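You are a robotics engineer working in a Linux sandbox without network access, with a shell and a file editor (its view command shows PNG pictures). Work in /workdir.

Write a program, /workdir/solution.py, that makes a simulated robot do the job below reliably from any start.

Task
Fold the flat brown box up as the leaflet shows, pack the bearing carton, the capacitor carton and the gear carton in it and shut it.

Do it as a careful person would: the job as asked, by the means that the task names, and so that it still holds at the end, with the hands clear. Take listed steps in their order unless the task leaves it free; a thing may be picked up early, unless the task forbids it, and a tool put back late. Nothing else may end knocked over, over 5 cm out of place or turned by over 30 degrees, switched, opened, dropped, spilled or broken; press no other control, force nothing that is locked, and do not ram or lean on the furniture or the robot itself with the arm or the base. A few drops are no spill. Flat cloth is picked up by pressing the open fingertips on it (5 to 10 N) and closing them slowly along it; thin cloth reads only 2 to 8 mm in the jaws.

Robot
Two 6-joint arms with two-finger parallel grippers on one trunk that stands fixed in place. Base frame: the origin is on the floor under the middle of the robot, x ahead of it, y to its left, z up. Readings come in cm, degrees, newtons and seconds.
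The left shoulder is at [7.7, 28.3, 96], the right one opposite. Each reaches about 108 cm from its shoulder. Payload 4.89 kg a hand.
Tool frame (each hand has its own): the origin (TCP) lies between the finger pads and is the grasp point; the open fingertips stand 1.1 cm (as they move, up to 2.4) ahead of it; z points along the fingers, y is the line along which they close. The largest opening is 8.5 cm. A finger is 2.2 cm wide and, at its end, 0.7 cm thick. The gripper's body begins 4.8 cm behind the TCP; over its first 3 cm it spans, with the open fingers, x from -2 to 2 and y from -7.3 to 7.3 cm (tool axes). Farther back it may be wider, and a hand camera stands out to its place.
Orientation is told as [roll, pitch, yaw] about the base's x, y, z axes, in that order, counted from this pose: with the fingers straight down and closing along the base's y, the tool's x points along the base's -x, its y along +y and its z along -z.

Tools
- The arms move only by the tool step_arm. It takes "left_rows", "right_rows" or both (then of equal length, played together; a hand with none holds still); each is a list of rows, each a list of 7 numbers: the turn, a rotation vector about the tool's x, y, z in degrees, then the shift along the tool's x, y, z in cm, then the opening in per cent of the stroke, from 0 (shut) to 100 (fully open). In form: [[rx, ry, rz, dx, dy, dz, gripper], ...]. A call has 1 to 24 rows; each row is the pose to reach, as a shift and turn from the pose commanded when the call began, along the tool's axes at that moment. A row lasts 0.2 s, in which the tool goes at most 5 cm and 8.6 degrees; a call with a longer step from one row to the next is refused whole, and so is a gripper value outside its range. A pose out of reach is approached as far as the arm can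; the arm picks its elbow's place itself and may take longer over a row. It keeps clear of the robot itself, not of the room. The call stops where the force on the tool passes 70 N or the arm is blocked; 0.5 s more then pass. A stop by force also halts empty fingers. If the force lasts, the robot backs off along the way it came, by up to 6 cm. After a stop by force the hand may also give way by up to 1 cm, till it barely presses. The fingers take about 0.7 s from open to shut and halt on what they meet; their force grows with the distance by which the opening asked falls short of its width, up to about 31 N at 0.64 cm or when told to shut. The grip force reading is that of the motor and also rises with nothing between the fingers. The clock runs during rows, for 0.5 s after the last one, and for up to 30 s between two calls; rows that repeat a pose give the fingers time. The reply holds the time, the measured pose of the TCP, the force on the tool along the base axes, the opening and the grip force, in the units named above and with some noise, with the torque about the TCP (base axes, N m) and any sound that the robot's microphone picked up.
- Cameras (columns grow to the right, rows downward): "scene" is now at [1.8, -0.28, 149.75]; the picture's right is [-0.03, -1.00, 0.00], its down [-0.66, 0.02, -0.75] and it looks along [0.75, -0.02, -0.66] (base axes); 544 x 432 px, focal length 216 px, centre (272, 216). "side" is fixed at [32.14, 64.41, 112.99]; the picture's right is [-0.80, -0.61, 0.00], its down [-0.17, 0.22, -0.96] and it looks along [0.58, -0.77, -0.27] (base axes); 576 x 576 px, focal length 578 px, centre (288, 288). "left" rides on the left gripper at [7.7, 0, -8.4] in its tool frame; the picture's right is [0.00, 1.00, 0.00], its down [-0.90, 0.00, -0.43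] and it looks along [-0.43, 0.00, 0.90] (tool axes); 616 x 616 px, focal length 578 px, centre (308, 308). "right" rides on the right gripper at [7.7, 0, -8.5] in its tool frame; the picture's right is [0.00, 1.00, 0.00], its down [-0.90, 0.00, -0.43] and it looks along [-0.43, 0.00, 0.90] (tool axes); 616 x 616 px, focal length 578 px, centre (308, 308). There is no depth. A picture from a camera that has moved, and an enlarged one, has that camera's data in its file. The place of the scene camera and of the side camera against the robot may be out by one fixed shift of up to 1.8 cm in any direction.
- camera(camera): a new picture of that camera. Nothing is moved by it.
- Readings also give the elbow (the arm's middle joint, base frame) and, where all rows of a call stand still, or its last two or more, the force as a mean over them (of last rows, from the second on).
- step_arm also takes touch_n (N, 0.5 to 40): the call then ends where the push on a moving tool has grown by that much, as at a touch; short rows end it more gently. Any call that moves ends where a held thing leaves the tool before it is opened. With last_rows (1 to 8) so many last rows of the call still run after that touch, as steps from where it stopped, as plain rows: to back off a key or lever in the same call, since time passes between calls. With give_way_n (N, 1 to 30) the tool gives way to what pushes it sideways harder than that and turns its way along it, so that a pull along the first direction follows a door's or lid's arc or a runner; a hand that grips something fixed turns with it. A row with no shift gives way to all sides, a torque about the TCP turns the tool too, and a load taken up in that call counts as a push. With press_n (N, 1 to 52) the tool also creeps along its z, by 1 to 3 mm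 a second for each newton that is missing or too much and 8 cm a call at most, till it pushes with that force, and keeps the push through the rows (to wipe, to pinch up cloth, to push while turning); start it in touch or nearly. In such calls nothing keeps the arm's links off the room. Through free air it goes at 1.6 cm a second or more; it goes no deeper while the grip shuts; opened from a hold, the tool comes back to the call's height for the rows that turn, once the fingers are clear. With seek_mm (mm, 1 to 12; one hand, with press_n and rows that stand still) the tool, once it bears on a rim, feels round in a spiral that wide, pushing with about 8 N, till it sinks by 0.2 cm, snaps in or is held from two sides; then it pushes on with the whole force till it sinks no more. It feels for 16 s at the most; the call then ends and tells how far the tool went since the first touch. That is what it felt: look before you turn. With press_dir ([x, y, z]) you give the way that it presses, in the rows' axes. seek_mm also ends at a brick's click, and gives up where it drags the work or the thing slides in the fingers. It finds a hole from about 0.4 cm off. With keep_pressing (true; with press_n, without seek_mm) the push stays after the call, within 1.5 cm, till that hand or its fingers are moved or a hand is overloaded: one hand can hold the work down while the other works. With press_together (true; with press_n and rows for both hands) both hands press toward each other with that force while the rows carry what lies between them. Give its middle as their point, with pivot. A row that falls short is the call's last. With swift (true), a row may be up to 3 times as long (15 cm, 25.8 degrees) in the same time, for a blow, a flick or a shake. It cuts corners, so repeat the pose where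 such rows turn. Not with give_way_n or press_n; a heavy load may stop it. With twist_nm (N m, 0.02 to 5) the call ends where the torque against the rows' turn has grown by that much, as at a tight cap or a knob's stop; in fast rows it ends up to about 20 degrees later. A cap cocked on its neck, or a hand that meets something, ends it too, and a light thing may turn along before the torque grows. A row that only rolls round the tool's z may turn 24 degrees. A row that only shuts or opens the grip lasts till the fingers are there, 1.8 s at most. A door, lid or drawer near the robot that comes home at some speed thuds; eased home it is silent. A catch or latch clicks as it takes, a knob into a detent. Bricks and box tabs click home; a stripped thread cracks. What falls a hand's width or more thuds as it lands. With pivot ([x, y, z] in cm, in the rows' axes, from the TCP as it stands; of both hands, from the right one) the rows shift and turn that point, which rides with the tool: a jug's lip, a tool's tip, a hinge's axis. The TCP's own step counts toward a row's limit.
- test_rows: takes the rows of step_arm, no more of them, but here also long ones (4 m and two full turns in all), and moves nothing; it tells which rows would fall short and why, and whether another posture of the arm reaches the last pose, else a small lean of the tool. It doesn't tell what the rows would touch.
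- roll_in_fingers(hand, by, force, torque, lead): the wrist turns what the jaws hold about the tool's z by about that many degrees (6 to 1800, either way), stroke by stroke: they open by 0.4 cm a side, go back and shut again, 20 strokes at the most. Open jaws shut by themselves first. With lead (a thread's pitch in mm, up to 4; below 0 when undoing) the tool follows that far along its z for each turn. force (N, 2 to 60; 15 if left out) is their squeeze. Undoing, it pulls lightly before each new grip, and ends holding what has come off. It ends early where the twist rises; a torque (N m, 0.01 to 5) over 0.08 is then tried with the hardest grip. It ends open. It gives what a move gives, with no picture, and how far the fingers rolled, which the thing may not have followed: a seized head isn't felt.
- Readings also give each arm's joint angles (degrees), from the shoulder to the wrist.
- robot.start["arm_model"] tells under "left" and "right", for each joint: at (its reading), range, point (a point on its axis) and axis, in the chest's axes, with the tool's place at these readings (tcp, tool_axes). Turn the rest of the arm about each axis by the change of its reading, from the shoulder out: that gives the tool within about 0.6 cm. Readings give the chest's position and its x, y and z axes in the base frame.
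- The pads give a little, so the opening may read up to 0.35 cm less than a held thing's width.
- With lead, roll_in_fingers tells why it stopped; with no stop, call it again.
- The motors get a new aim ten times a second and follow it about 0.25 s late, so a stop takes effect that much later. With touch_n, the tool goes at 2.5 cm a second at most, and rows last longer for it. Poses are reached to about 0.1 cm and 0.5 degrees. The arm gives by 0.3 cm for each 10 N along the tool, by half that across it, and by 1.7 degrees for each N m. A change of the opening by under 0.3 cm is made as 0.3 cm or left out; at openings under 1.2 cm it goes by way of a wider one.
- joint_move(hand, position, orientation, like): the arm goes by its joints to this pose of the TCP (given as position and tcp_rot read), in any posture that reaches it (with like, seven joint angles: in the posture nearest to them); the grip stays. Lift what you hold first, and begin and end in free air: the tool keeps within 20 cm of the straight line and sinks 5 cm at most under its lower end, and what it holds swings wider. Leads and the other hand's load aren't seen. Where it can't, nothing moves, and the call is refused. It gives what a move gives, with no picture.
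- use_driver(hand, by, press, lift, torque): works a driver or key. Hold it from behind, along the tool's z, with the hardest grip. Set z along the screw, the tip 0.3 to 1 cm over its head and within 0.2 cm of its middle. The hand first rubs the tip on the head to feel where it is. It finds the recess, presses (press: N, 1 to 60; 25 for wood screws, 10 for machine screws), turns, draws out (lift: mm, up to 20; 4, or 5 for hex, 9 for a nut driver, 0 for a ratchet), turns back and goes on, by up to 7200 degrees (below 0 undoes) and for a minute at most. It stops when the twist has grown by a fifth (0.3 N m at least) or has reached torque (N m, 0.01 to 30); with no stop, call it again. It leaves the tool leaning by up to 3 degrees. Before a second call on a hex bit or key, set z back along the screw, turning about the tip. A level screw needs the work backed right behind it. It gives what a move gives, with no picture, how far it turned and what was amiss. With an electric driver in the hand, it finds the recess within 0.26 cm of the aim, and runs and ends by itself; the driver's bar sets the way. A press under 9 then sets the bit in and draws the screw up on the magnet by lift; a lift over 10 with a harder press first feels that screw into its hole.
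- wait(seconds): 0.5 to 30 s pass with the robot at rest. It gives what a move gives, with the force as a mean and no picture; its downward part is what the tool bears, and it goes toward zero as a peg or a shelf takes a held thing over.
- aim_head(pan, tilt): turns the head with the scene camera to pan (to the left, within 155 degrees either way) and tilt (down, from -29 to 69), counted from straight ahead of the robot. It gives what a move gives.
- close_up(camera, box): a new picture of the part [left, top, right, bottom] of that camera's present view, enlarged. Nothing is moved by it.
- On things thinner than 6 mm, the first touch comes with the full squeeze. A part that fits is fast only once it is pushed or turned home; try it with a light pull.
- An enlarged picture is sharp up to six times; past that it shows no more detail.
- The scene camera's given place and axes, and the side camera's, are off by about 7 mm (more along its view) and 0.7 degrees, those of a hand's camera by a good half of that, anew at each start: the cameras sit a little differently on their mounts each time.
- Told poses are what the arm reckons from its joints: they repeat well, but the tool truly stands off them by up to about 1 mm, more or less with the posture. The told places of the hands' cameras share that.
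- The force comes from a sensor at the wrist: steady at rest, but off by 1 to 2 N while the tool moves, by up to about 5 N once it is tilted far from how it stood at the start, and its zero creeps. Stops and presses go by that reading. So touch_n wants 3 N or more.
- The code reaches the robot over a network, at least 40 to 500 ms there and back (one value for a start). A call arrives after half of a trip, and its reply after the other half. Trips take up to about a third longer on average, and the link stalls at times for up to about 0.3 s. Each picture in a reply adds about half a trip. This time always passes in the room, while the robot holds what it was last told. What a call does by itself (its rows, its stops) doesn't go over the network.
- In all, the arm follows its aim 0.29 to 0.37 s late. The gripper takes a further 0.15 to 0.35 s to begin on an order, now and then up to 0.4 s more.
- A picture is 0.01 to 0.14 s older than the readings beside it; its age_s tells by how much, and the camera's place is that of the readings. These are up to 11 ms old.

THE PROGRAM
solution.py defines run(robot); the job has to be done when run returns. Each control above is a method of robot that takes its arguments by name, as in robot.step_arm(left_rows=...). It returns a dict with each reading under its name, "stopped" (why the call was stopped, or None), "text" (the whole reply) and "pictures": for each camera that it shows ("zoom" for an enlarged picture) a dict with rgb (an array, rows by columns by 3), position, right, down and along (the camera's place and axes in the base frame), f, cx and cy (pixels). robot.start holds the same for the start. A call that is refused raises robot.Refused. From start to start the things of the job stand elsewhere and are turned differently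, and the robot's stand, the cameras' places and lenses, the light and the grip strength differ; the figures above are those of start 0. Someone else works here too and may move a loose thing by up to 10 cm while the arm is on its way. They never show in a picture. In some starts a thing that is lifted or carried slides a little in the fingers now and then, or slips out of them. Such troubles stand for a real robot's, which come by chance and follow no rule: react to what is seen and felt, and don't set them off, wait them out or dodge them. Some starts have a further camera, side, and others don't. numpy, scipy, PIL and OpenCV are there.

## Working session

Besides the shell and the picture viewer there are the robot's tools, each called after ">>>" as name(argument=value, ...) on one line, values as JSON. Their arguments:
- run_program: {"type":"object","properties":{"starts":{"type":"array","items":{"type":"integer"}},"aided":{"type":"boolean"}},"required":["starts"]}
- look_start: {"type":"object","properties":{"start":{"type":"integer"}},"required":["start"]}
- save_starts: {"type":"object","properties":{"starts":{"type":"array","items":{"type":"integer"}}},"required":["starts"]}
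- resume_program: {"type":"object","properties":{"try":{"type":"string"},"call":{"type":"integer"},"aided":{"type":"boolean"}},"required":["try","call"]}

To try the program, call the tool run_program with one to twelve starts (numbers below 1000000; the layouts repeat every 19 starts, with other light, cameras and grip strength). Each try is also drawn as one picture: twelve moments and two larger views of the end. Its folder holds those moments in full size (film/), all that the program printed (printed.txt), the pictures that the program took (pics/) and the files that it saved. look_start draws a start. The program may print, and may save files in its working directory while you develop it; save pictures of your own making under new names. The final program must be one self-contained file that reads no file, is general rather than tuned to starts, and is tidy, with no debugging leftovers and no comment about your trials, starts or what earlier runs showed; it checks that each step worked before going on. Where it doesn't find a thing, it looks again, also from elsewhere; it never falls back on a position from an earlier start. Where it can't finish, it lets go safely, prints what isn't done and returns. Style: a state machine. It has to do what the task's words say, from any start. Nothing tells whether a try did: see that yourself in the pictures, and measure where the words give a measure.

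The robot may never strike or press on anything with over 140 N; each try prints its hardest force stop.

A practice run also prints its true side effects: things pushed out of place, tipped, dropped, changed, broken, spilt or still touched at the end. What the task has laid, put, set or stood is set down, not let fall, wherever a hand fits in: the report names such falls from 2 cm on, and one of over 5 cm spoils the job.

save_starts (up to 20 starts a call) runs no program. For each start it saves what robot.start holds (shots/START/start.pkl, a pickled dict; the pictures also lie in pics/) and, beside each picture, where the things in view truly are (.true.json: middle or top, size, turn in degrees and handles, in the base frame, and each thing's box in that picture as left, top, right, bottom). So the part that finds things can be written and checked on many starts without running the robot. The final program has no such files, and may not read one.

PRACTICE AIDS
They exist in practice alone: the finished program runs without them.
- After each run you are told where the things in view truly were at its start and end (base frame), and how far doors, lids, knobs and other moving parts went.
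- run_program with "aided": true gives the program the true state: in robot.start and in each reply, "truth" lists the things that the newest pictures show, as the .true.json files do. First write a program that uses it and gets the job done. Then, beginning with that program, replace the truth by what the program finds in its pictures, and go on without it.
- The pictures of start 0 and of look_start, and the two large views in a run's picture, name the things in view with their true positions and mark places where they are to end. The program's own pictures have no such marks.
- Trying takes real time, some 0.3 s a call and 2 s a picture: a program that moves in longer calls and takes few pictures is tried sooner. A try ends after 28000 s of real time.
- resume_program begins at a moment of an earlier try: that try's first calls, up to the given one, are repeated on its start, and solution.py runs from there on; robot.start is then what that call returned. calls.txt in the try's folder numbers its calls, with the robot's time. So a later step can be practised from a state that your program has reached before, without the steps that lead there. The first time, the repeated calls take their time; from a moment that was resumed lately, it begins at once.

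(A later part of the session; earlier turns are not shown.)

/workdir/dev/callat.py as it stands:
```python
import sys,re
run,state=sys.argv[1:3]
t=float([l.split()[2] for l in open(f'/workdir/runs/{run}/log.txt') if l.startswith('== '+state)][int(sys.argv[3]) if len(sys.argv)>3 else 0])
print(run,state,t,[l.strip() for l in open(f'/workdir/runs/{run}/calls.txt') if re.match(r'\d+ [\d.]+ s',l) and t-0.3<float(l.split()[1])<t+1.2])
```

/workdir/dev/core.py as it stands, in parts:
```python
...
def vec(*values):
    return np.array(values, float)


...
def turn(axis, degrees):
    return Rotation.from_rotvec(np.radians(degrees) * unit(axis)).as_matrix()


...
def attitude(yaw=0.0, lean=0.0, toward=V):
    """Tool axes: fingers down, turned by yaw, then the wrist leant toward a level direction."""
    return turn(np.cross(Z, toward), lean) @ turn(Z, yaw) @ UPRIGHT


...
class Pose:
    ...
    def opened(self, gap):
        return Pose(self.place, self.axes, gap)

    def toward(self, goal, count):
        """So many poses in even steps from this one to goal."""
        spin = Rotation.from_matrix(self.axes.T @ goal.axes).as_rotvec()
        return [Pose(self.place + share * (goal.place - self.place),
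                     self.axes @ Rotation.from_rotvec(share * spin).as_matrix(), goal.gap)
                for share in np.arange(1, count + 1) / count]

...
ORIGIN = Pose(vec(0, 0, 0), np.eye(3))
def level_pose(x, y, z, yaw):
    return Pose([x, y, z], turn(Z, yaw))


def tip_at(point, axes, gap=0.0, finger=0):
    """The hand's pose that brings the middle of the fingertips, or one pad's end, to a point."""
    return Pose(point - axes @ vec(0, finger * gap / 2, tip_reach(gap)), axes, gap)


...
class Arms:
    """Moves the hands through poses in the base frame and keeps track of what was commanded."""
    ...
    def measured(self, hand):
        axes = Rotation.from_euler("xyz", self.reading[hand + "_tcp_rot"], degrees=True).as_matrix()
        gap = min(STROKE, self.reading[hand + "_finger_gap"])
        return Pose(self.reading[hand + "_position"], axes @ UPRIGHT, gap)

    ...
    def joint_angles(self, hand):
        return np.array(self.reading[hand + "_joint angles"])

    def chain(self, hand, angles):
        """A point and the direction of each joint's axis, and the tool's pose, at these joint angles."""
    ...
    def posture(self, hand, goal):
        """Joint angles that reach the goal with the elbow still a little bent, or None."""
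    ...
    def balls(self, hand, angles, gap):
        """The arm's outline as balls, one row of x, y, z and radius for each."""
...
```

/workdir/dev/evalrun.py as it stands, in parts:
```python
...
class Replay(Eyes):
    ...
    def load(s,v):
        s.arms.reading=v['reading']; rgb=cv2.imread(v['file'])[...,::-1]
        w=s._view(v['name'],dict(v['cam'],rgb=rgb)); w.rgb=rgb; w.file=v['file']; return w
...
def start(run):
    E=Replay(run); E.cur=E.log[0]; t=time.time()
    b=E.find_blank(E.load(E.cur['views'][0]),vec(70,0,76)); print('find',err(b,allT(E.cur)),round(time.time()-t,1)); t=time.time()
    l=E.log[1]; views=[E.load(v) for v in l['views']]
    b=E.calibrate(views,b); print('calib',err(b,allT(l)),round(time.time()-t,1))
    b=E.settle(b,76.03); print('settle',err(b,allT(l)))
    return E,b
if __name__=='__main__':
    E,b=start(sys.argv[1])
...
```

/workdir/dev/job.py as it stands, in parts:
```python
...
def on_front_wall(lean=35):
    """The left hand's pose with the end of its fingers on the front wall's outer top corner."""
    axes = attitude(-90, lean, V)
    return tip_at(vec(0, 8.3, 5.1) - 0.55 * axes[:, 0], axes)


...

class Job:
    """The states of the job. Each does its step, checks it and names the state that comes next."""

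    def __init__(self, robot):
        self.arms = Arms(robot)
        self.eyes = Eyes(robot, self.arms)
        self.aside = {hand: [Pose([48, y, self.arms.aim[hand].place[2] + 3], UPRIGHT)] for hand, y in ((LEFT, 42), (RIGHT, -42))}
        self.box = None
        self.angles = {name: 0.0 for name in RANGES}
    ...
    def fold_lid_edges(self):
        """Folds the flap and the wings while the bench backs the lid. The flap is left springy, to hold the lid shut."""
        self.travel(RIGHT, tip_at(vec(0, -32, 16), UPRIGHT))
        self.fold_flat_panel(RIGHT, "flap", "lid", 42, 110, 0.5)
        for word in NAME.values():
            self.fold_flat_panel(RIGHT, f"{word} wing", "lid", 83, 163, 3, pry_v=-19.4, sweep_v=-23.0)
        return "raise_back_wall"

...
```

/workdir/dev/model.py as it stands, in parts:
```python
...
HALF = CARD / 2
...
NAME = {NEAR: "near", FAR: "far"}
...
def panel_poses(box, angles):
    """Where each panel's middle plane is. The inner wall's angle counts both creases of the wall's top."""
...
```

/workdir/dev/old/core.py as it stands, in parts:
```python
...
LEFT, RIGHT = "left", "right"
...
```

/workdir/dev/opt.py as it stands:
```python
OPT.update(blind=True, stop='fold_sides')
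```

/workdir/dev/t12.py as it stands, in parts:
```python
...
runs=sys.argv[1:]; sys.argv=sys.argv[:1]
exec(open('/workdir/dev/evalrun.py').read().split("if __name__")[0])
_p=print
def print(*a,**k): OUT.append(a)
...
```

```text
truly, at the end (base frame, cm): flat brown box middle [73.1, 15.3, 76.1], turned -178.0 degrees; bearing carton middle [68.4, 15.1, 77.5], turned -88.0 degrees; flat brown box inside top [73.1, 15.1, 76.3], turned -178.0 degrees; capacitor carton middle [73.3, 14.9, 77.6], turned -88.0 degrees; gear carton middle [78.2, 15.1, 77.4], turned -89.0 degrees; flat brown box wall top middle [72.9, 23.1, 81.0], turned to 89.1 degrees (shut 90.0, open 0.0); flat brown box right front ear middle [67.1, 23.0, 78.6], turned to 89.6 degrees (shut 90.0, open 0.0); flat brown box front wall middle [72.9, 23.5, 78.6], turned to 89.4 degrees (shut 90.0, open 0.0); flat brown box inner wall middle [72.9, 22.8, 78.6], turned to 90.1 degrees (shut 90.0, open 0.0); flat brown box lid flap middle [72.9, 22.3, 78.4], turned to 85.0 degrees (shut 90.0, open 0.0); flat brown box left front ear middle [78.6, 23.3, 78.6], turned to 89.6 degrees (shut 90.0, open 0.0); flat brown box lid middle [73.1, 14.6, 80.6], turned to 94.7 degrees (shut 90.0, open 0.0); flat brown box right side middle [64.4, 15.1, 78.6], turned to 89.6 degrees (shut 90.0, open 0.0); flat brown box right lid wing middle [64.9, 14.6, 78.8], turned to 89.6 degrees (shut 90.0, open 0.0); flat brown box left lid wing middle [81.2, 15.0, 78.8], turned to 91.1 degrees (shut 90.0, open 0.0); flat brown box left side middle [81.7, 15.5, 78.6], turned to 89.6 degrees (shut 90.0, open 0.0)
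truly, parts that move: flat brown box right lid wing turns from 90 (shut) to 0 (open) degrees: 0 at the start, 0 to 162.2 on the way, 89.6 at the end; flat brown box right back ear turns from 90 (shut) to 0 (open) degrees: 0 at the start, -27.9 to 166.2 on the way, 89.6 at the end; flat brown box right front ear turns from 90 (shut) to 0 (open) degrees: -0 at the start, -27.9 to 163.9 on the way, 89.6 at the end; flat brown box right side turns from 90 (shut) to 0 (open) degrees: 0 at the start, 0 to 146.3 on the way, 89.6 at the end; flat brown box lid turns from 90 (shut) to 0 (open) degrees: 0 at the start, -0.3 to 94.7 on the way, 94.7 at the end; flat brown box back wall turns from 90 (shut) to 0 (open) degrees: -0 at the start, -1.7 to 90.6 on the way, 87.5 at the end; flat brown box lid flap turns from 90 (shut) to 0 (open) degrees: 0 at the start, 0 to 110.6 on the way, 85 at the end; flat brown box inner wall turns from 90 (shut) to 0 (open) degrees: 0 at the start, 0 to 124 on the way, 90.1 at the end
The box is folded, packed and shut.

start 326: the program ran to its end; ended at 850 s after 333 calls; force stops 0; side effects: none; picture: runs/062_start326/film.png
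truly, at the start (base frame, cm): flat brown box middle [72.8, -3.0, 76.1], turned -174.0 degrees; bearing carton middle [95.7, 5.2, 77.2], turned -106.0 degrees; flat brown box inside top [72.8, -3.1, 76.3], turned -174.0 degrees; capacitor carton middle [95.2, -3.1, 77.3], turned -92.0 degrees; gear carton middle [92.6, -11.7, 77.1], turned -83.0 degrees; flat brown box right lid wing middle [65.0, -24.8, 76.1], turned to 0.0 degrees (shut 90.0, open 0.0); flat brown box lid middle [74.9, -23.5, 76.1], turned to 0.0 degrees (shut 90.0, open 0.0); flat brown box right back ear middle [62.9, -14.6, 76.1], turned to 0.0 degrees (shut 90.0, open 0.0); flat brown box lid flap middle [75.9, -33.0, 76.1], turned to 0.0 degrees (shut 90.0, open 0.0); flat brown box back wall middle [73.9, -13.5, 76.1], turned to -0.0 degrees (shut 90.0, open 0.0); flat brown box left lid wing middle [85.0, -22.8, 76.1], turned to 0.0 degrees (shut 90.0, open 0.0); flat brown box right front ear middle [60.7, 6.6, 76.1], turned to -0.0 degrees (shut 90.0, open 0.0); flat brown box right side middle [61.8, -4.1, 76.1], turned to 0.0 degrees (shut 90.0, open 0.0); flat brown box left back ear middle [84.9, -12.3, 76.1], turned to 0.0 degrees (shut 90.0, open 0.0); flat brown box inner wall middle [71.2, 12.9, 76.1], turned to 0.0 degrees (shut 90.0, open 0.0); flat brown box wall top middle [71.4, 10.3, 76.1], turned to -0.0 degrees (shut 90.0, open 0.0)
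truly, at the end (base frame, cm): flat brown box middle [68.2, 15.7, 76.1], turned -178.0 degrees; bearing carton middle [63.5, 15.3, 77.5], turned -87.0 degrees; flat brown box inside top [68.2, 15.5, 76.3], turned -178.0 degrees; capacitor carton middle [68.6, 15.5, 77.6], turned -87.0 degrees; gear carton middle [73.6, 15.5, 77.4], turned -87.0 degrees; flat brown box wall top middle [67.9, 23.5, 80.9], turned to 91.6 degrees (shut 90.0, open 0.0); flat brown box right front ear middle [62.2, 23.3, 78.6], turned to 89.6 degrees (shut 90.0, open 0.0); flat brown box front wall middle [67.9, 23.9, 78.6], turned to 89.4 degrees (shut 90.0, open 0.0); flat brown box inner wall middle [67.9, 23.2, 78.6], turned to 87.6 degrees (shut 90.0, open 0.0); flat brown box lid flap middle [67.9, 22.7, 78.8], turned to 86.5 degrees (shut 90.0, open 0.0); flat brown box left front ear middle [73.6, 23.8, 78.6], turned to 89.6 degrees (shut 90.0, open 0.0); flat brown box lid middle [68.3, 15.0, 80.9], turned to 93.2 degrees (shut 90.0, open 0.0); flat brown box right lid wing middle [60.1, 14.9, 79.0], turned to 89.9 degrees (shut 90.0, open 0.0); flat brown box right side middle [59.6, 15.3, 78.6], turned to 89.5 degrees (shut 90.0, open 0.0); flat brown box left lid wing middle [76.4, 15.6, 79.0], turned to 90.4 degrees (shut 90.0, open 0.0); flat brown box left side middle [76.9, 16.1, 78.6], turned to 89.5 degrees (shut 90.0, open 0.0)
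truly, parts that move: flat brown box right lid wing turns from 90 (shut) to 0 (open) degrees: 0 at the start, 0 to 160.6 on the way, 89.9 at the end; flat brown box lid turns from 90 (shut) to 0 (open) degrees: 0 at the start, -0.3 to 93.2 on the way, 93.2 at the end; flat brown box right back ear turns from 90 (shut) to 0 (open) degrees: 0 at the start, -27.9 to 164.4 on the way, 89.4 at the end; flat brown box lid flap turns from 90 (shut) to 0 (open) degrees: 0 at the start, 0 to 110.8 on the way, 86.5 at the end; flat brown box back wall turns from 90 (shut) to 0 (open) degrees: -0 at the start, -1.5 to 90.6 on the way, 87.4 at the end; flat brown box left lid wing turns from 90 (shut) to 0 (open) degrees: 0 at the start, 0 to 158.5 on the way, 90.4 at the end; flat brown box right front ear turns from 90 (shut) to 0 (open) degrees: -0 at the start, -27.9 to 165.5 on the way, 89.6 at the end; flat brown box right side turns from 90 (shut) to 0 (open) degrees: 0 at the start, 0 to 146.5 on the way, 89.5 at the end
Trouble with putting the cartons in: the right arm was stopped (stopped in row 6 (right hand): the held thing left the tool; the commanded pose is now the measured one).
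Trouble with picking the cartons: the gear carton is not in the jaws.
The box is folded, packed and shut.

start 327: the program ran to its end; ended at 776 s after 300 calls; force stops 0; side effects: none; picture: runs/062_start327/film.png
truly, at the start (base frame, cm): flat brown box middle [65.6, 4.3, 76.1], turned -179.0 degrees; bearing carton middle [85.7, 20.1, 77.2], turned -81.0 degrees; flat brown box inside top [65.6, 4.2, 76.3], turned -179.0 degrees; capacitor carton middle [83.1, 11.3, 77.3], turned -76.0 degrees; gear carton middle [85.1, 1.7, 77.1], turned -91.0 degrees; flat brown box lid middle [66.1, -16.3, 76.1], turned to 0.0 degrees (shut 90.0, open 0.0); flat brown box right lid wing middle [56.0, -16.8, 76.1], turned to 0.0 degrees (shut 90.0, open 0.0); flat brown box lid flap middle [66.3, -25.9, 76.1], turned to 0.0 degrees (shut 90.0, open 0.0); flat brown box back wall middle [65.9, -6.2, 76.1], turned to -0.0 degrees (shut 90.0, open 0.0); flat brown box left lid wing middle [76.1, -16.4, 76.1], turned to 0.0 degrees (shut 90.0, open 0.0); flat brown box right back ear middle [54.8, -6.4, 76.1], turned to 0.0 degrees (shut 90.0, open 0.0); flat brown box left back ear middle [76.9, -6.0, 76.1], turned to 0.0 degrees (shut 90.0, open 0.0); flat brown box right side middle [54.6, 4.1, 76.1], turned to 0.0 degrees (shut 90.0, open 0.0); flat brown box left side middle [76.7, 4.6, 76.1], turned to 0.0 degrees (shut 90.0, open 0.0); flat brown box inner wall middle [65.3, 20.3, 76.1], turned to 0.0 degrees (shut 90.0, open 0.0); test block lid middle [82.3, 45.0, 79.0], turned to -0.0 degrees (shut 0.0, open 100.0)
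truly, at the end (base frame, cm): flat brown box middle [58.7, 15.4, 76.1], turned -179.0 degrees; bearing carton middle [54.0, 15.2, 77.5], turned -89.0 degrees; flat brown box inside top [58.7, 15.2, 76.3], turned -179.0 degrees; capacitor carton middle [58.9, 15.2, 77.6], turned -89.0 degrees; gear carton middle [63.8, 15.1, 77.4], turned -88.0 degrees; flat brown box wall top middle [58.5, 23.3, 80.9], turned to 91.7 degrees (shut 90.0, open 0.0); flat brown box right front ear middle [52.8, 23.2, 78.6], turned to 89.6 degrees (shut 90.0, open 0.0); flat brown box front wall middle [58.5, 23.6, 78.6], turned to 89.4 degrees (shut 90.0, open 0.0); flat brown box inner wall middle [58.5, 22.9, 78.6], turned to 87.5 degrees (shut 90.0, open 0.0); flat brown box lid flap middle [58.6, 22.4, 78.4], turned to 84.7 degrees (shut 90.0, open 0.0); flat brown box left front ear middle [64.3, 23.3, 78.6], turned to 89.6 degrees (shut 90.0, open 0.0); flat brown box lid middle [58.7, 14.7, 80.6], turned to 94.8 degrees (shut 90.0, open 0.0); flat brown box right side middle [50.0, 15.3, 78.6], turned to 89.6 degrees (shut 90.0, open 0.0); flat brown box right lid wing middle [50.5, 14.8, 78.8], turned to 89.5 degrees (shut 90.0, open 0.0); flat brown box left side middle [67.3, 15.5, 78.6], turned to 89.6 degrees (shut 90.0, open 0.0); flat brown box left lid wing middle [66.9, 15.1, 78.8], turned to 89.3 degrees (shut 90.0, open 0.0)
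truly, parts that move: flat brown box lid turns from 90 (shut) to 0 (open) degrees: 0 at the start, -0.7 to 94.8 on the way, 94.8 at the end; flat brown box right lid wing turns from 90 (shut) to 0 (open) degrees: 0 at the start, 0 to 162.3 on the way, 89.5 at the end; flat brown box lid flap turns from 90 (shut) to 0 (open) degrees: 0 at the start, 0 to 110.5 on the way, 84.7 at the end; flat brown box back wall turns from 90 (shut) to 0 (open) degrees: -0 at the start, -1.5 to 90.6 on the way, 87.5 at the end; flat brown box left lid wing turns from 90 (shut) to 0 (open) degrees: 0 at the start, 0 to 156 on the way, 89.3 at the end; flat brown box right back ear turns from 90 (shut) to 0 (open) degrees: 0 at the start, -32 to 166.1 on the way, 89.4 at the end; flat brown box left back ear turns from 90 (shut) to 0 (open) degrees: 0 at the start, -25.4 to 163.8 on the way, 91.1 at the end; flat brown box right side turns from 90 (shut) to 0 (open) degrees: 0 at the start, 0 to 147.6 on the way, 89.6 at the end
The box is folded, packed and shut.

start 328: the program ran to its end; ended at 798 s after 315 calls; force stops 0; side effects: none; picture: runs/062_start328/film.png
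truly, at the start (base frame, cm): flat brown box middle [55.2, -10.2, 76.1], turned 167.0 degrees; bearing carton middle [80.6, 4.2, 77.2], turned -73.0 degrees; flat brown box inside top [55.1, -10.4, 76.3], turned 167.0 degrees; capacitor carton middle [80.4, -6.8, 77.3], turned -106.0 degrees; gear carton middle [80.2, -15.3, 77.1], turned -90.0 degrees; flat brown box left lid wing middle [60.3, -32.9, 76.1], turned to 0.0 degrees (shut 90.0, open 0.0); flat brown box inner wall middle [58.7, 5.4, 76.1], turned to 0.0 degrees (shut 90.0, open 0.0); flat brown box wall top middle [58.1, 2.8, 76.1], turned to -0.0 degrees (shut 90.0, open 0.0); flat brown box front wall middle [57.5, 0.1, 76.1], turned to -0.0 degrees (shut 90.0, open 0.0); flat brown box left back ear middle [63.6, -22.9, 76.1], turned to 0.0 degrees (shut 90.0, open 0.0); flat brown box left front ear middle [68.3, -2.2, 76.1], turned to -0.0 degrees (shut 90.0, open 0.0); flat brown box right front ear middle [46.8, 2.7, 76.1], turned to -0.0 degrees (shut 90.0, open 0.0); flat brown box lid middle [50.6, -30.3, 76.1], turned to -0.0 degrees (shut 90.0, open 0.0); flat brown box lid flap middle [48.5, -39.7, 76.1], turned to 0.0 degrees (shut 90.0, open 0.0); test block lid middle [77.3, 30.0, 79.0], turned to -0.0 degrees (shut 0.0, open 100.0); red motor lead middle [95.5, -44.7, 83.2]
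truly, at the end (base frame, cm): flat brown box middle [53.8, 16.1, 76.1], turned -179.0 degrees; bearing carton middle [48.9, 16.1, 77.5], turned -90.0 degrees; flat brown box inside top [53.8, 15.9, 76.3], turned -179.0 degrees; capacitor carton middle [54.0, 15.9, 77.6], turned -89.0 degrees; gear carton middle [59.0, 16.0, 77.4], turned -89.0 degrees; flat brown box wall top middle [53.7, 23.9, 80.9], turned to 92.3 degrees (shut 90.0, open 0.0); flat brown box right front ear middle [48.0, 23.8, 78.6], turned to 89.6 degrees (shut 90.0, open 0.0); flat brown box front wall middle [53.7, 24.2, 78.6], turned to 89.4 degrees (shut 90.0, open 0.0); flat brown box inner wall middle [53.7, 23.5, 78.6], turned to 86.9 degrees (shut 90.0, open 0.0); flat brown box lid flap middle [53.7, 23.1, 78.9], turned to 86.7 degrees (shut 90.0, open 0.0); flat brown box left front ear middle [59.5, 24.0, 78.6], turned to 89.6 degrees (shut 90.0, open 0.0); flat brown box lid middle [53.8, 15.3, 80.9], turned to 92.9 degrees (shut 90.0, open 0.0); flat brown box right lid wing middle [45.6, 15.6, 79.1], turned to 89.6 degrees (shut 90.0, open 0.0); flat brown box right side middle [45.1, 16.0, 78.6], turned to 89.6 degrees (shut 90.0, open 0.0); flat brown box left lid wing middle [62.0, 15.7, 79.1], turned to 89.7 degrees (shut 90.0, open 0.0); new white capacitor middle [73.1, 53.7, 76.9], turned -70.0 degrees
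truly, parts that move: flat brown box left lid wing turns from 90 (shut) to 0 (open) degrees: 0 at the start, 0 to 157 on the way, 89.7 at the end; flat brown box inner wall turns from 90 (shut) to 0 (open) degrees: 0 at the start, 0 to 123 on the way, 86.9 at the end; flat brown box wall top turns from 90 (shut) to 0 (open) degrees: -0 at the start, -0 to 94.9 on the way, 92.3 at the end; flat brown box front wall turns from 90 (shut) to 0 (open) degrees: -0 at the start, -0 to 90.6 on the way, 89.4 at the end; flat brown box left back ear turns from 90 (shut) to 0 (open) degrees: 0 at the start, -25.4 to 164.8 on the way, 91.7 at the end; flat brown box left front ear turns from 90 (shut) to 0 (open) degrees: -0 at the start, -25.4 to 164.1 on the way, 89.6 at the end; flat brown box right front ear turns from 90 (shut) to 0 (open) degrees: -0 at the start, -27.9 to 165.4 on the way, 89.6 at the end; flat brown box lid turns from 90 (shut) to 0 (open) degrees: -0 at the start, -0.4 to 93 on the way, 92.9 at the end
Trouble with picking the cartons: the left arm was stopped (stopped in row 7 (left hand): the force on the tool changed by as much as was asked; the commanded pose now lies on the row's line, as far along as the tool got).
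The box is folded, packed and shut.

start 329: the program ran to its end; ended at 800 s after 317 calls; force stops 0; side effects: none; picture: runs/062_start329/film.png
truly, at the start (base frame, cm): flat brown box middle [68.6, 6.2, 76.1], turned -162.0 degrees; bearing carton middle [90.0, 12.3, 77.2], turned -94.0 degrees; flat brown box inside top [68.7, 6.1, 76.3], turned -162.0 degrees; capacitor carton middle [89.6, 4.7, 77.3], turned -94.0 degrees; gear carton middle [90.4, -9.0, 77.1], turned -69.0 degrees; flat brown box inner wall middle [63.6, 21.4, 76.1], turned to 0.0 degrees (shut 90.0, open 0.0); flat brown box wall top middle [64.5, 18.9, 76.1], turned to -0.0 degrees (shut 90.0, open 0.0); flat brown box right front ear middle [54.8, 13.0, 76.1], turned to -0.0 degrees (shut 90.0, open 0.0); flat brown box front wall middle [65.3, 16.3, 76.1], turned to -0.0 degrees (shut 90.0, open 0.0); flat brown box right lid wing middle [65.7, -16.8, 76.1], turned to 0.0 degrees (shut 90.0, open 0.0); flat brown box lid flap middle [78.2, -22.5, 76.1], turned to 0.0 degrees (shut 90.0, open 0.0); flat brown box left front ear middle [75.8, 19.9, 76.1], turned to -0.0 degrees (shut 90.0, open 0.0); flat brown box lid middle [75.1, -13.3, 76.1], turned to 0.0 degrees (shut 90.0, open 0.0); flat brown box right back ear middle [61.5, -7.2, 76.1], turned to 0.0 degrees (shut 90.0, open 0.0); flat brown box right side middle [58.1, 2.8, 76.1], turned to 0.0 degrees (shut 90.0, open 0.0); flat brown box back wall middle [72.0, -3.8, 76.1], turned to -0.0 degrees (shut 90.0, open 0.0)
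truly, at the end (base frame, cm): flat brown box middle [63.9, 15.3, 76.1], turned -179.0 degrees; bearing carton middle [59.1, 15.0, 77.5], turned -89.0 degrees; flat brown box inside top [63.9, 15.2, 76.3], turned -179.0 degrees; capacitor carton middle [64.2, 15.0, 77.6], turned -89.0 degrees; gear carton middle [69.2, 15.2, 77.4], turned -90.0 degrees; flat brown box wall top middle [63.8, 23.2, 80.9], turned to 91.7 degrees (shut 90.0, open 0.0); flat brown box right front ear middle [58.0, 23.1, 78.6], turned to 89.6 degrees (shut 90.0, open 0.0); flat brown box front wall middle [63.8, 23.5, 78.6], turned to 89.4 degrees (shut 90.0, open 0.0); flat brown box inner wall middle [63.8, 22.8, 78.6], turned to 87.5 degrees (shut 90.0, open 0.0); flat brown box lid flap middle [63.8, 22.4, 78.4], turned to 85.1 degrees (shut 90.0, open 0.0); flat brown box left front ear middle [69.5, 23.3, 78.6], turned to 89.6 degrees (shut 90.0, open 0.0); flat brown box lid middle [63.9, 14.6, 80.7], turned to 94.6 degrees (shut 90.0, open 0.0); flat brown box right side middle [55.2, 15.2, 78.6], turned to 89.6 degrees (shut 90.0, open 0.0); flat brown box right lid wing middle [55.7, 14.7, 78.8], turned to 89.6 degrees (shut 90.0, open 0.0); flat brown box left lid wing middle [72.1, 15.0, 78.8], turned to 89.7 degrees (shut 90.0, open 0.0); flat brown box left side middle [72.6, 15.5, 78.6], turned to 89.6 degrees (shut 90.0, open 0.0)
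truly, parts that move: flat brown box inner wall turns from 90 (shut) to 0 (open) degrees: 0 at the start, 0 to 122.9 on the way, 87.5 at the end; flat brown box wall top turns from 90 (shut) to 0 (open) degrees: -0 at the start, -0 to 95 on the way, 91.7 at the end; flat brown box right front ear turns from 90 (shut) to 0 (open) degrees: -0 at the start, -27.9 to 165 on the way, 89.6 at the end; flat brown box front wall turns from 90 (shut) to 0 (open) degrees: -0 at the start, -0 to 90.6 on the way, 89.4 at the end; flat brown box right lid wing turns from 90 (shut) to 0 (open) degrees: 0 at the start, 0 to 161 on the way, 89.6 at the end; flat brown box lid flap turns from 90 (shut) to 0 (open) degrees: 0 at the start, 0 to 110 on the way, 85.1 at the end; flat brown box left front ear turns from 90 (shut) to 0 (open) degrees: -0 at the start, -21.6 to 164.8 on the way, 89.6 at the end; flat brown box lid turns from 90 (shut) to 0 (open) degrees: 0 at the start, -0.4 to 94.6 on the way, 94.6 at the end
Trouble with picking the cartons: the bearing carton is not in the jaws.
The box is folded, packed and shut.
```

```bash
cd /workdir/dev; ls ../runs/062_start321 ../runs/062_start321/film; cat deveyes.py devarms.py mk.sh
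```

```text
../runs/062_start321:
calls.txt
film
film.png
pics
printed.txt
solution.py

../runs/062_start321/film:
00_0s.png
01_17s.png
02_53s.png
03_81s.png
04_128s.png
05_209s.png
06_265s.png
07_372s.png
08_467s.png
09_581s.png
10_817s.png
11_890s.png

import pickle, time
TN = {'front wall': 'front wall', 'back wall': 'back wall', 'lid': 'lid', 'flap': 'lid flap'}
for _w, _t in (('near', 'right'), ('far', 'left')):
    TN.update({f'{_w} side': f'{_t} side', f'{_w} front ear': f'{_t} front ear', f'{_w} back ear': f'{_t} back ear', f'{_w} wing': f'{_t} lid wing'})
def true_angles(T, angles):
    a = dict(angles)
    a.update({n: T[t]['now'] for n, t in TN.items() if t in T})
    if 'inner wall' in T and 'wall top' in T: a['inner wall'] = T['inner wall']['now'] + T['wall top']['now']
    return a
def true_carton(T, name):
    t = T[name + ' carton']; c = t['centre']
    return level_pose(c[0], c[1], t['foot_top_z'][0], (t['yaw'] + 180) % 180 - 90)
SH = {n: ''.join(w[0] for w in n.split()) for n in RANGES}; SH.update({'far wing': 'fwg', 'near wing': 'nwg', 'flap': 'flap', 'lid': 'lid'})
def box_error(b, T):
    if 'flat brown box' not in T: return ''
    t = true_box(T); return f"err{b.place - t.place} {b.yaw - t.yaw:.2f}"
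RealEyes = Eyes
class Tap:
    def __init__(self, robot): self.robot, self.last = robot, {}
    def __getattr__(self, name):
        def call(**k):
            self.last = getattr(self.robot, name)(**k); return self.last
        return call
class Eyes(RealEyes):
    def __init__(self, robot, arms):
        RealEyes.__init__(self, Tap(robot), arms); self.log, self.taken = [], []
    def _view(self, camera, picture):
        v = RealEyes._view(self, camera, picture)
        v.rec = dict(name=camera, cam={k: x for k, x in picture.items() if k != 'rgb'}, reading={k: x for k, x in self.arms.reading.items() if k not in ('pictures', 'text', 'truth')}, T=truth(self.robot.last))
        self.taken.append(v.rec); return v
    def save(self, kind, views, **data):
        self.log.append(dict(kind=kind, state=STATE[0], views=list(views), mounts=dict(self.mounts), tints={k: v.copy() for k, v in self.tints.items()}, **data))
        pickle.dump(dict(log=self.log, model=self.arms.model), open('looks.pkl', 'wb'))
        T = {}
        for v in views: T.update(v['T'])
        return T
    def find_blank(self, view, point):
        T = self.save('find', [view.rec], point=point); b = RealEyes.find_blank(self, view, point)
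        if b: print('     found', b.place, round(b.yaw, 1), box_error(b, T))
        return b
    def calibrate(self, views, box):
        T = self.save('calibrate', [v.rec for v in views]); b = RealEyes.calibrate(self, views, box)
        print('     calib', b.place, round(b.yaw, 1), box_error(b, T)); return b
    def measure(self, hand, box, angles, unsure, worked):
        self.taken = []; t = time.process_time()
        try: b, a = RealEyes.measure(self, hand, box, angles, unsure, worked)
        finally: T = self.save('measure', self.taken, box=(box.place, box.axes), angles=dict(angles), unsure=set(unsure), worked=set(worked))
        ta = true_angles(T, {n: np.nan for n in RANGES}); q = self.report
        print(f'     look#{len(self.log) - 1}', b.place, round(b.yaw, 1), box_error(b, T), f'q{q[0]:.2f} {q[1]:.2f}',
              ' '.join(f"{SH[n]}={a[n]:.0f}" + (f"/{ta[n]:.0f}" if np.isfinite(ta[n]) else '') for n in RANGES if n in unsure or abs(a[n] - ta[n]) > 4 or abs(a[n] - angles[n]) > 6), q[2] or '', f'{time.process_time() - t:.1f}s')
        return b, a
    def find_carton(self, name, view, middle, half, nearest, share):
        T = self.save('carton', [view.rec], name=name, middle=middle, half=half, nearest=nearest)
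        c = RealEyes.find_carton(self, name, view, middle, half, nearest, share); r = self.report
        o = f'     carton#{len(self.log) - 1} {name} m{r[0]:.2f} q{r[2]:.2f} ' + ('NONE' if c is None else f'{c.pose.place} {c.pose.yaw:.0f} {c.size}')
        if name + ' carton' in T:
            t = true_carton(T, name); o += f" true{t.place} {t.yaw:.0f} tilt {T[name + ' carton'].get('tilt')}"
        print(o); return c
np.set_printoptions(precision=2, suppress=True, linewidth=200)
def _note(self, plans, options):
    r = self.reading
    extra = [l for l in r['text'].split('\n') if not l.startswith(('clock', 'left_', 'right_', 'chest', 'head', 'left joints', 'right joints'))]
    if r['stopped'] and 'as was asked' in r['stopped']:
        extra = [l for l in extra if 'as was asked' not in l]
    if extra: print('   NOTE', r['clock'], [l[:260] for l in extra])
Arms.note = _note
def show(job, tag, hands=(LEFT, RIGHT)):
    a = job.arms; inv = job.box.inverse()
    print(f"{tag} t={a.reading['clock']}", *[f"| {h[0]} tip{inv @ a.measured(h).tip} e{inv.axes @ (a.measured(h).place - a.aim[h].place)} F{inv.axes @ vec(*a.reading.get(h + '_mean force', a.reading[h + '_wrist_force']))} g{a.reading[h + '_finger_gap']}" for h in hands])
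CAMS = {}
SHORT = {'right side': 'nS', 'left side': 'fS', 'right front ear': 'nFE', 'left front ear': 'fFE', 'right back ear': 'nBE', 'left back ear': 'fBE', 'front wall': 'FW', 'wall top': 'WT', 'inner wall': 'IW', 'back wall': 'BW', 'lid': 'LID', 'lid flap': 'FLAP', 'right lid wing': 'nW', 'left lid wing': 'fW'}
def truth(r):
    return {t['name'].replace('flat brown box ', ''): t for t in r.get('truth', [])}
def snap(job, cam, where=(0, 0, 2), half=15, tag=''):
    robot = job.arms.robot
    if cam in (LEFT, RIGHT):
        r = robot.camera(camera=cam)
    else:
        if cam == 'scene': CAMS[cam] = dict(job.eyes.overview.rec['cam'], rgb=job.eyes.overview.colour)
        if cam not in CAMS:
            CAMS[cam] = (robot.start if cam in robot.start.get('pictures', {}) else robot.camera(camera=cam))['pictures'][cam]
        c = CAMS[cam]
        d = job.box @ vec(*where) - c['position']; z = d @ c['along']
        x = c['cx'] + c['f'] * (d @ c['right']) / z; y = c['cy'] + c['f'] * (d @ c['down']) / z; h = c['f'] * half / z
        H, W = c['rgb'].shape[:2]
        r = robot.close_up(camera=cam, box=[int(max(0, x - h)), int(max(0, y - h * H / W)), int(min(W, x + h)), int(min(H, y + h * H / W))])
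    T = truth(r)
    o = ' '.join(f"{s}={T[n]['now']:.0f}" for n, s in SHORT.items() if n in T and abs(T[n]['now']) > 0.5)
    o += ' unseen:' + ','.join(s for n, s in SHORT.items() if n not in T)
    if 'flat brown box' in T:
        t = T['flat brown box']; o = f"box{job.box.inverse() @ vec(*t['centre'])} yaw {(t['yaw'] + 360) % 360 - 180} tilt {t['tilt']} " + o
    if T: print('     >', tag, o, *[f"{n[:4]}{job.box.inverse() @ vec(*T[n]['centre'])} {(T[n]['yaw'] + 180) % 180 - 90:.0f} t{T[n].get('tilt')}" for n in T if n.endswith(' carton') and STATE[0].endswith(('carton', 'carton_in', 'lid'))])
    return T
PIV = {'right side': (-8.65, 0), 'left side': (8.65, 0), 'front wall': (0, 8.15), 'back wall': (0, -8.15), 'flat brown box': (0, 0)}
def true_box(T):
    t = T['flat brown box']; c = vec(*t['centre']); yaws = [np.radians(t['yaw'] - 180)]; w = [1 / .005]
    for n, p in PIV.items():
        if n in T and 'pivot' in T[n]:
            d = vec(*T[n]['pivot']) - c
            yaws.append(np.arctan2(d[1], d[0]) - np.arctan2(p[1], p[0])); w.append(8.4 / .04)
            a = T[n]['axis']; ref = {'right side': 90, 'left side': -90, 'front wall': 0, 'back wall': 180}[n]
            yaws.append(np.arctan2(a[1], a[0]) - np.radians(ref)); w.append(1 / .003)
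    w = np.array(w) ** 2
    yaw = np.degrees(np.angle((w * np.exp(1j * np.array(yaws))).sum()))
    return Pose([c[0], c[1], 76.0], turn(Z, yaw))
PEEK = [False]
def _peek(self, tag=''):
    if PEEK[0]: snap(self, 'side' if PEEK[0] == 'side' else 'scene', half=16, tag=tag)
Job.peek = _peek
STATE = ['']
SAVED = []
OPT = dict(resume=None, state=None, held=None, stop=None, visits=99)
JOBKEYS = ('box', 'angles', 'unsure', 'last_worked', 'worked', 'locked', 'held_at', 'carrier', 'carton_in_hand', 'cartons', 'waiting', 'bench_edge')
def plain(x):
    if isinstance(x, Pose): return ('POSE', x.place.copy(), x.axes.copy(), x.gap)
    if isinstance(x, Carton): return ('CARTON', plain(x.pose), x.size)
    if isinstance(x, (list, np.ndarray)): return x.copy()
    if isinstance(x, dict): return {k: plain(v) for k, v in x.items()}
    if isinstance(x, set): return set(x)
    return x
def posed(x):
    if isinstance(x, tuple) and len(x) == 4 and isinstance(x[0], str) and x[0] == 'POSE': return Pose(*x[1:])
    if isinstance(x, tuple) and len(x) == 3 and isinstance(x[0], str) and x[0] == 'CARTON': return Carton(posed(x[1]), x[2])
    if isinstance(x, dict): return {k: posed(v) for k, v in x.items()}
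    return x
def dev_state(job, state, troubled):
    STATE[0] = state; print('==', 'recover' if troubled else state, job.arms.reading['clock'])
    SAVED.append(dict(state=state, clock=job.arms.reading['clock'], job=plain({k: getattr(job, k, None) for k in JOBKEYS}), aim=plain(job.arms.aim),
                      eyes=plain({k: v for k, v in vars(job.eyes).items() if k in ('mounts', 'tints')})))
    pickle.dump(dict(states=SAVED, model=job.arms.model), open('states.pkl', 'wb'))
    return state == OPT['stop'] or len(SAVED) > OPT['visits']
def dev_prepare(robot):
    if 'arm_model' not in robot.start:
        robot.start['arm_model'] = pickle.load(open('/workdir/runs/029_start5/looks.pkl', 'rb'))['model']
def dev_start(job, state):
    if OPT['resume']:
        clock = job.arms.reading['clock']
        S = min(pickle.load(open(f"/workdir/runs/{OPT['resume']}/states.pkl", 'rb'))['states'], key=lambda s: abs(s['clock'] - clock))
        print('resumed', S['state'], S['clock'], clock)
        vars(job).update(posed(S['job'])); vars(job.eyes).update(posed(S['eyes'])); job.arms.aim = posed(S['aim'])
        job.eyes.overview = job.eyes.view('scene')
        job.worked = job.worked or {n for n, a in job.angles.items() if abs(a) > 5}
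        return job, OPT['state'] or S['state']
    if OPT['state']:
        T = {}
        for cam in ('scene', 'side', LEFT, RIGHT):
            try: T.update(truth(job.arms.robot.camera(camera=cam)))
            except job.arms.robot.Refused: pass
        job.box = true_box(T); job.angles = true_angles(T, job.angles); job.held_at = OPT['held']
        job.peek('resumed')
        return job, OPT['state']
    return job, state
_print = print
_LOG = []
def print(*a, **k):
    if not _LOG: _LOG.append(open('log.txt', 'w', buffering=1))
    _print(*a, **k, file=_LOG[0])
    if a and isinstance(a[0], str) and a[0].startswith(('Trouble', 'Not done', 'The box')): _print(*a, **k)
#!/bin/bash
cd /workdir/dev; cat core.py model.py eyes.py eyes2.py job.py deveyes.py devarms.py opt.py > /workdir/solution.py; python3 -m py_compile /workdir/solution.py
```

View /workdir/runs/062_start321/film.png

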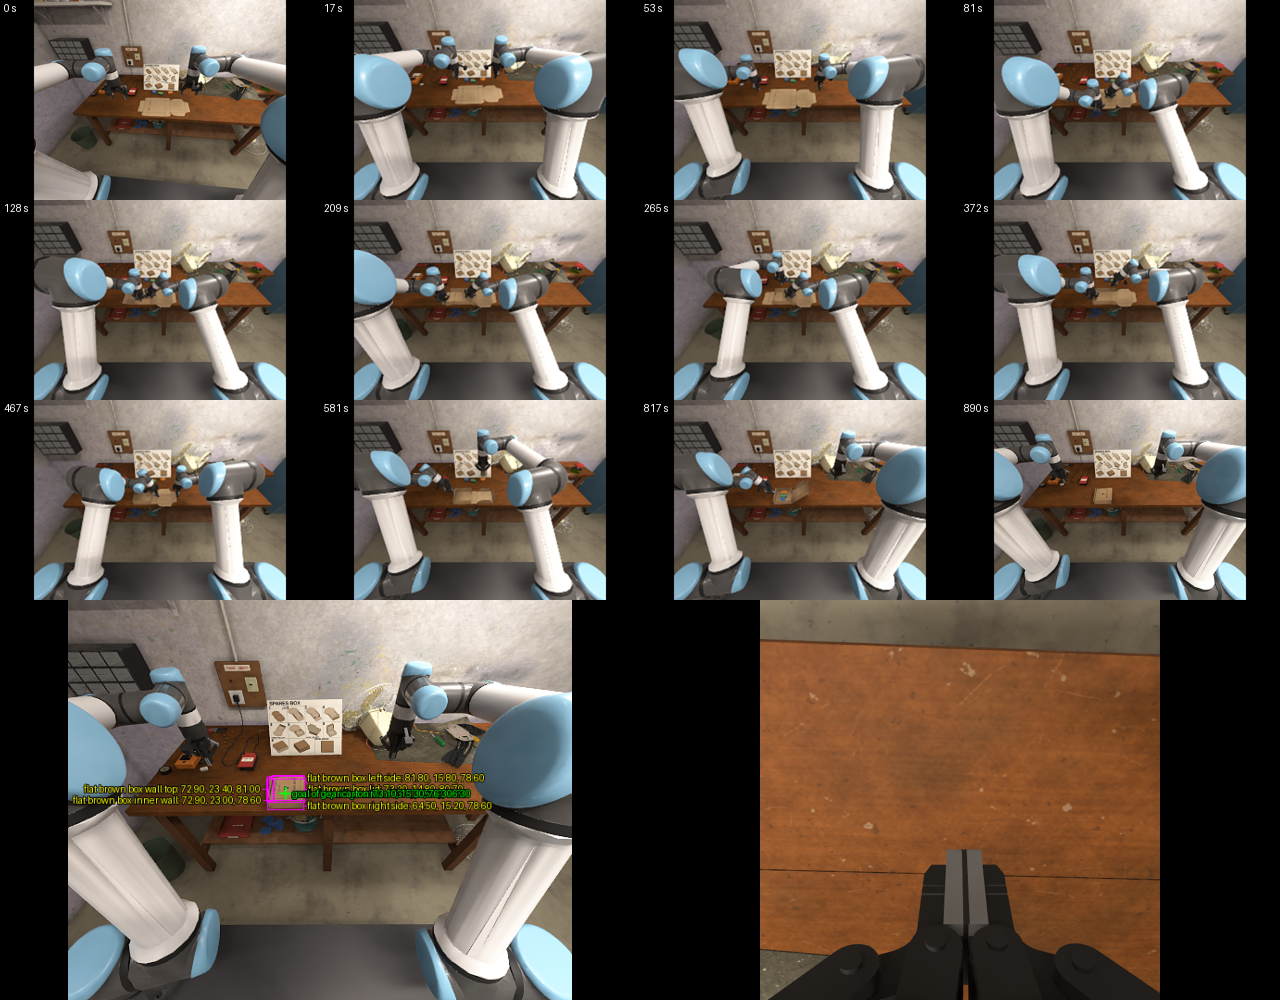

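```bash
cd /workdir/dev
cat > t13.py <<'EOF'
import sys,os
sys.argv=sys.argv[:1]
exec(open('/workdir/dev/evalrun.py').read().split("if __name__")[0])
src=open('/workdir/dev/job.py').read(); exec(src[:src.index('class Job')])
S=pickle.load(open('/workdir/shots/500/start.pkl','rb'))
class R: pass
r=R(); r.start=S; A=Arms(r)
print(A.model[RIGHT]['range'])
def jaws_on(name, angles, point, heading, gap=0.0):
    return panel_poses(ORIGIN, angles)[name] @ tip_at(point, turn(Z, heading) @ attitude(0, 90, -V)).opened(gap)
def follow(tag,box,poses):
    A.reading=dict(S); 
    ql=A.posture(LEFT,box@on_front_wall()); L=A.balls(LEFT,ql,0)
    last=A.measured(RIGHT); out=[]
    for p in poses:
        p=box@p
        for k in last.toward(p,8):
            q=A.posture(RIGHT,k)
            if q is not None: A.reading[RIGHT+'_joint angles']=q
        last=p
        if q is None: out.append('   X'); continue
        B=A.balls(RIGHT,q,0)
        d=(np.linalg.norm(B[:,None,:3]-L[:,:3],axis=2)-B[:,None,3]-L[:,3]).min()
        j=A.chain(RIGHT,q)[0]
        low=(B[14:,2]-B[14:,3]).min()-76
        out.append(f"   {q.round()} L{d:.0f} low{low:.0f} wrist{j[5].round()} {j[4].round()}")
    print(tag); print('\n'.join(out))
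for x in (53,72.3):
    box=level_pose(x,16.5,76,0)
    axes=attitude(0,45,-U)
    follow(f'hook {x}',box,[tip_at(panel_poses(ORIGIN,{'back wall':w})['near wing']@vec(-12.25,-20,-HALF)-axes@vec(-1.1,.65,-1.4),axes) for w in (0,50,97)])
    for side,word in NAME.items():
        n=f'{word} wing'
        follow(f'{n} {x}',box,[jaws_on(n,{'back wall':48,n:a},vec(side*(8.2+r0),-23.8,0),side*s) for a,s,r0 in ((0,0,2.7),(80,0,2.7),(100,35,2.5),(115,65,2.2),(147,65,2.2))])
    follow(f'flap {x}',box,[jaws_on('flap',{'back wall':w,'flap':a},vec(0,-29.8,0),0) for w,a in ((48,0),(35,55),(20,110),(35,110))])
EOF
python t13.py
```

```text
[[-170.0, 170.0], [-95.0, 112.0], [0.0, 0.0], [2.0, 164.0], [-66.0, 273.0], [-170.0, 170.0], [-175.0, 175.0]]
hook 53
   [ 48.  44.   0. 134. 212. 122.  38.] L23 low-1 wrist[ 17. -10.  87.] [ 26. -19.  87.]
   [ 52.  28.   0. 130. 191. 124.  42.] L20 low8 wrist[17. -7. 97.] [ 27. -15.  97.]
   [ 58.  30.   0. 116. 174. 127.  48.] L13 low11 wrist[ 17.   2. 100.] [ 28.  -5. 100.]
near wing 53
   [ 13.  11.   0. 134. 157.  49.  17.] L28 low13 wrist[ 33. -22. 105.] [ 35. -34. 105.]
   [ 15.  12.   0. 129. 154.  50. 100.] L26 low13 wrist[ 35. -20. 107.] [ 38. -33. 107.]
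   [ 29.  16.   0. 106. 121.  81. 127.] L21 low13 wrist[ 39.  -9. 116.] [ 45. -20. 116.]
   [ 34.  35.   0.  76.  81.  93. 140.] L14 low13 wrist[ 49.   3. 117.] [ 56.  -7. 117.]
   [ 25.  44.   0.  65.  61.  76. 145.] L18 low13 wrist[ 61.  -2. 113.] [ 66. -13. 113.]
far wing 53
   [  8.  31.   0. 102. 140.  49.  11.] L28 low13 wrist[ 54. -21. 106.] [ 56. -34. 106.]
   [ 11.  28.   0. 104. 141.  49. -66.] L26 low13 wrist[ 52. -20. 108.] [ 54. -32. 108.]
   [ 24.  27.   0.  93. 128.  86. -73.] L25 low13 wrist[ 49.  -8. 114.] [ 54. -19. 114.]
   [ 37.  32.   0.  91. 130. 119. -70.] L20 low13 wrist[ 42.   2. 111.] [ 50.  -8. 111.]
   [  38.   33.    0.  113.  186.  122. -101.] L22 low13 wrist[33. -4. 99.] [ 41. -14.  99.]
flap 53
   [  6.  13.   0. 119. 137.  48.   8.] L31 low13 wrist[ 43. -25. 111.] [ 44. -38. 111.]
   [ 22.  18.   0. 104. 122.  90.  22.] L28 low13 wrist[ 44. -12. 116.] [ 49. -24. 116.]
   [ 35.  36.   0.  87.  97. 122.  43.] L18 low13 wrist[ 46.   2. 109.] [ 53.  -8. 109.]
   [ 40.  44.   0.  70.  72. 129.  56.] L11 low13 wrist[ 47.  10. 111.] [ 55.   0. 111.]
hook 72.3
   [ 32.  48.   0. 116. 204. 112.  24.] L26 low-1 wrist[35. -8. 87.] [ 42. -19.  87.]
   [ 36.  38.   0. 112. 189. 114.  27.] L23 low8 wrist[35. -5. 96.] [ 43. -15.  96.]
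   [ 43.  40.   0. 100. 176. 119.  33.] L16 low11 wrist[36.  4. 99.] [44. -6. 99.]
near wing 72.3
   [  9.  28.   0. 106. 142.  49.  12.] L28 low13 wrist[ 52. -21. 106.] [ 54. -34. 106.]
   [ 10.  30.   0. 100. 139.  49.  94.] L26 low13 wrist[ 54. -20. 108.] [ 56. -32. 108.]
   [ 21.  35.   0.  77. 109.  81. 119.] L21 low13 wrist[ 58.  -7. 116.] [ 62. -19. 116.]
   [ 27.  59.   0.  32.  62.  97. 134.] L14 low13 wrist[ 67.   4. 117.] [ 73.  -7. 117.]
   X
far wing 72.3
   [  6.  52.   0.  62. 120.  48.   9.] L28 low13 wrist[ 73. -21. 106.] [ 75. -34. 106.]
   [  8.  49.   0.  66. 121.  49. -69.] L26 low13 wrist[ 71. -19. 108.] [ 73. -32. 108.]
   [ 19.  49.   0.  55. 112.  85. -79.] L25 low13 wrist[ 68.  -7. 114.] [ 72. -19. 114.]
   [ 29.  51.   0.  59. 121. 118. -80.] L20 low13 wrist[ 61.   3. 110.] [ 67.  -8. 110.]
   [  28.   46.    0.   87.  177.  115. -109.] L22 low13 wrist[52. -2. 99.] [ 58. -14.  99.]
flap 72.3
   [  4.  34.   0.  87. 124.  48.   5.] L31 low13 wrist[ 62. -25. 111.] [ 63. -37. 111.]
   [ 17.  38.   0.  72. 110.  90.  17.] L28 low13 wrist[ 63. -11. 116.] [ 66. -23. 116.]
   [ 27.  55.   0.  52.  87. 125.  34.] L18 low13 wrist[ 64.   3. 108.] [ 70.  -8. 108.]
   [ 32.  67.   0.  27.  57. 134.  47.] L11 low13 wrist[ 65.  11. 110.] [ 72.  -0. 110.]
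```

```bash
cd /workdir/dev && cat > t14.py <<'EOF'
exec(open('/workdir/dev/t13.py').read().split("for x in (53")[0])
box=level_pose(72.8,16.5,76,0); n='near wing'
for wall in (40,30,20,10):
  for sl in (45,55,65):
    follow(f'{wall} {sl}',box,[jaws_on(n,{'back wall':wall,n:a},vec(-(8.2+r0),-23.8,0),-s) for a,s,r0 in ((80,0,2.7),(147,sl,2.2))])
EOF
python t14.py | awk 'NR>1' | paste - - - | cut -f1,3; python callat.py 056_start309 fold_lid_edges; python callat.py 056_start304 fold_lid_edges; cat lastlog.sh
```

```text
40 45	   [ 13.  55.   0.  47.  67.  65. 136.] L25 low13 wrist[ 74. -13. 113.] [ 77. -25. 113.]
40 55	   [ 15.  65.   0.  28.  51.  71. 134.] L22 low13 wrist[ 77.  -9. 113.] [ 81. -21. 113.]
40 65	   X
30 45	   [  9.  53.   0.  54.  71.  59. 126.] L27 low13 wrist[ 74. -17. 109.] [ 76. -30. 109.]
30 55	   [ 12.  61.   0.  39.  58.  66. 125.] L24 low13 wrist[ 77. -13. 110.] [ 80. -26. 110.]
30 65	   [ 14.  73.   0.  16.  41.  72. 125.] L22 low12 wrist[ 80.  -9. 109.] [ 83. -22. 109.]
20 45	   [  6.  54.   0.  59.  72.  54. 115.] L29 low13 wrist[ 75. -21. 105.] [ 76. -34. 105.]
20 55	   [  9.  61.   0.  46.  61.  61. 115.] L26 low12 wrist[ 78. -17. 106.] [ 80. -30. 106.]
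20 65	   [ 11.  68.   0.  29.  49.  68. 115.] L24 low11 wrist[ 80. -13. 106.] [ 83. -26. 106.]
10 45	   [  4.  57.   0.  60.  70.  48. 104.] L30 low10 wrist[ 75. -24. 101.] [ 76. -37. 101.]
10 55	   [  6.  62.   0.  49.  62.  56. 104.] L28 low10 wrist[ 78. -21. 102.] [ 80. -33. 102.]
10 65	   [  9.  68.   0.  36.  52.  64. 105.] L26 low9 wrist[ 80. -17. 103.] [ 82. -29. 103.]
056_start309 fold_lid_edges 432.9 ['152 432.9 s step_arm', '153 433.3 s close_up', '154 433.9 s camera']
056_start304 fold_lid_edges 418.5 ['153 418.5 s step_arm', '154 418.8 s close_up', '155 419.3 s camera']
#!/bin/bash
cd /workdir/runs; for d in $(ls -d $(ls | tail -1 | cut -c1-3)*); do echo "## $d"; cut -c1-${1:-220} $d/log.txt; done
```

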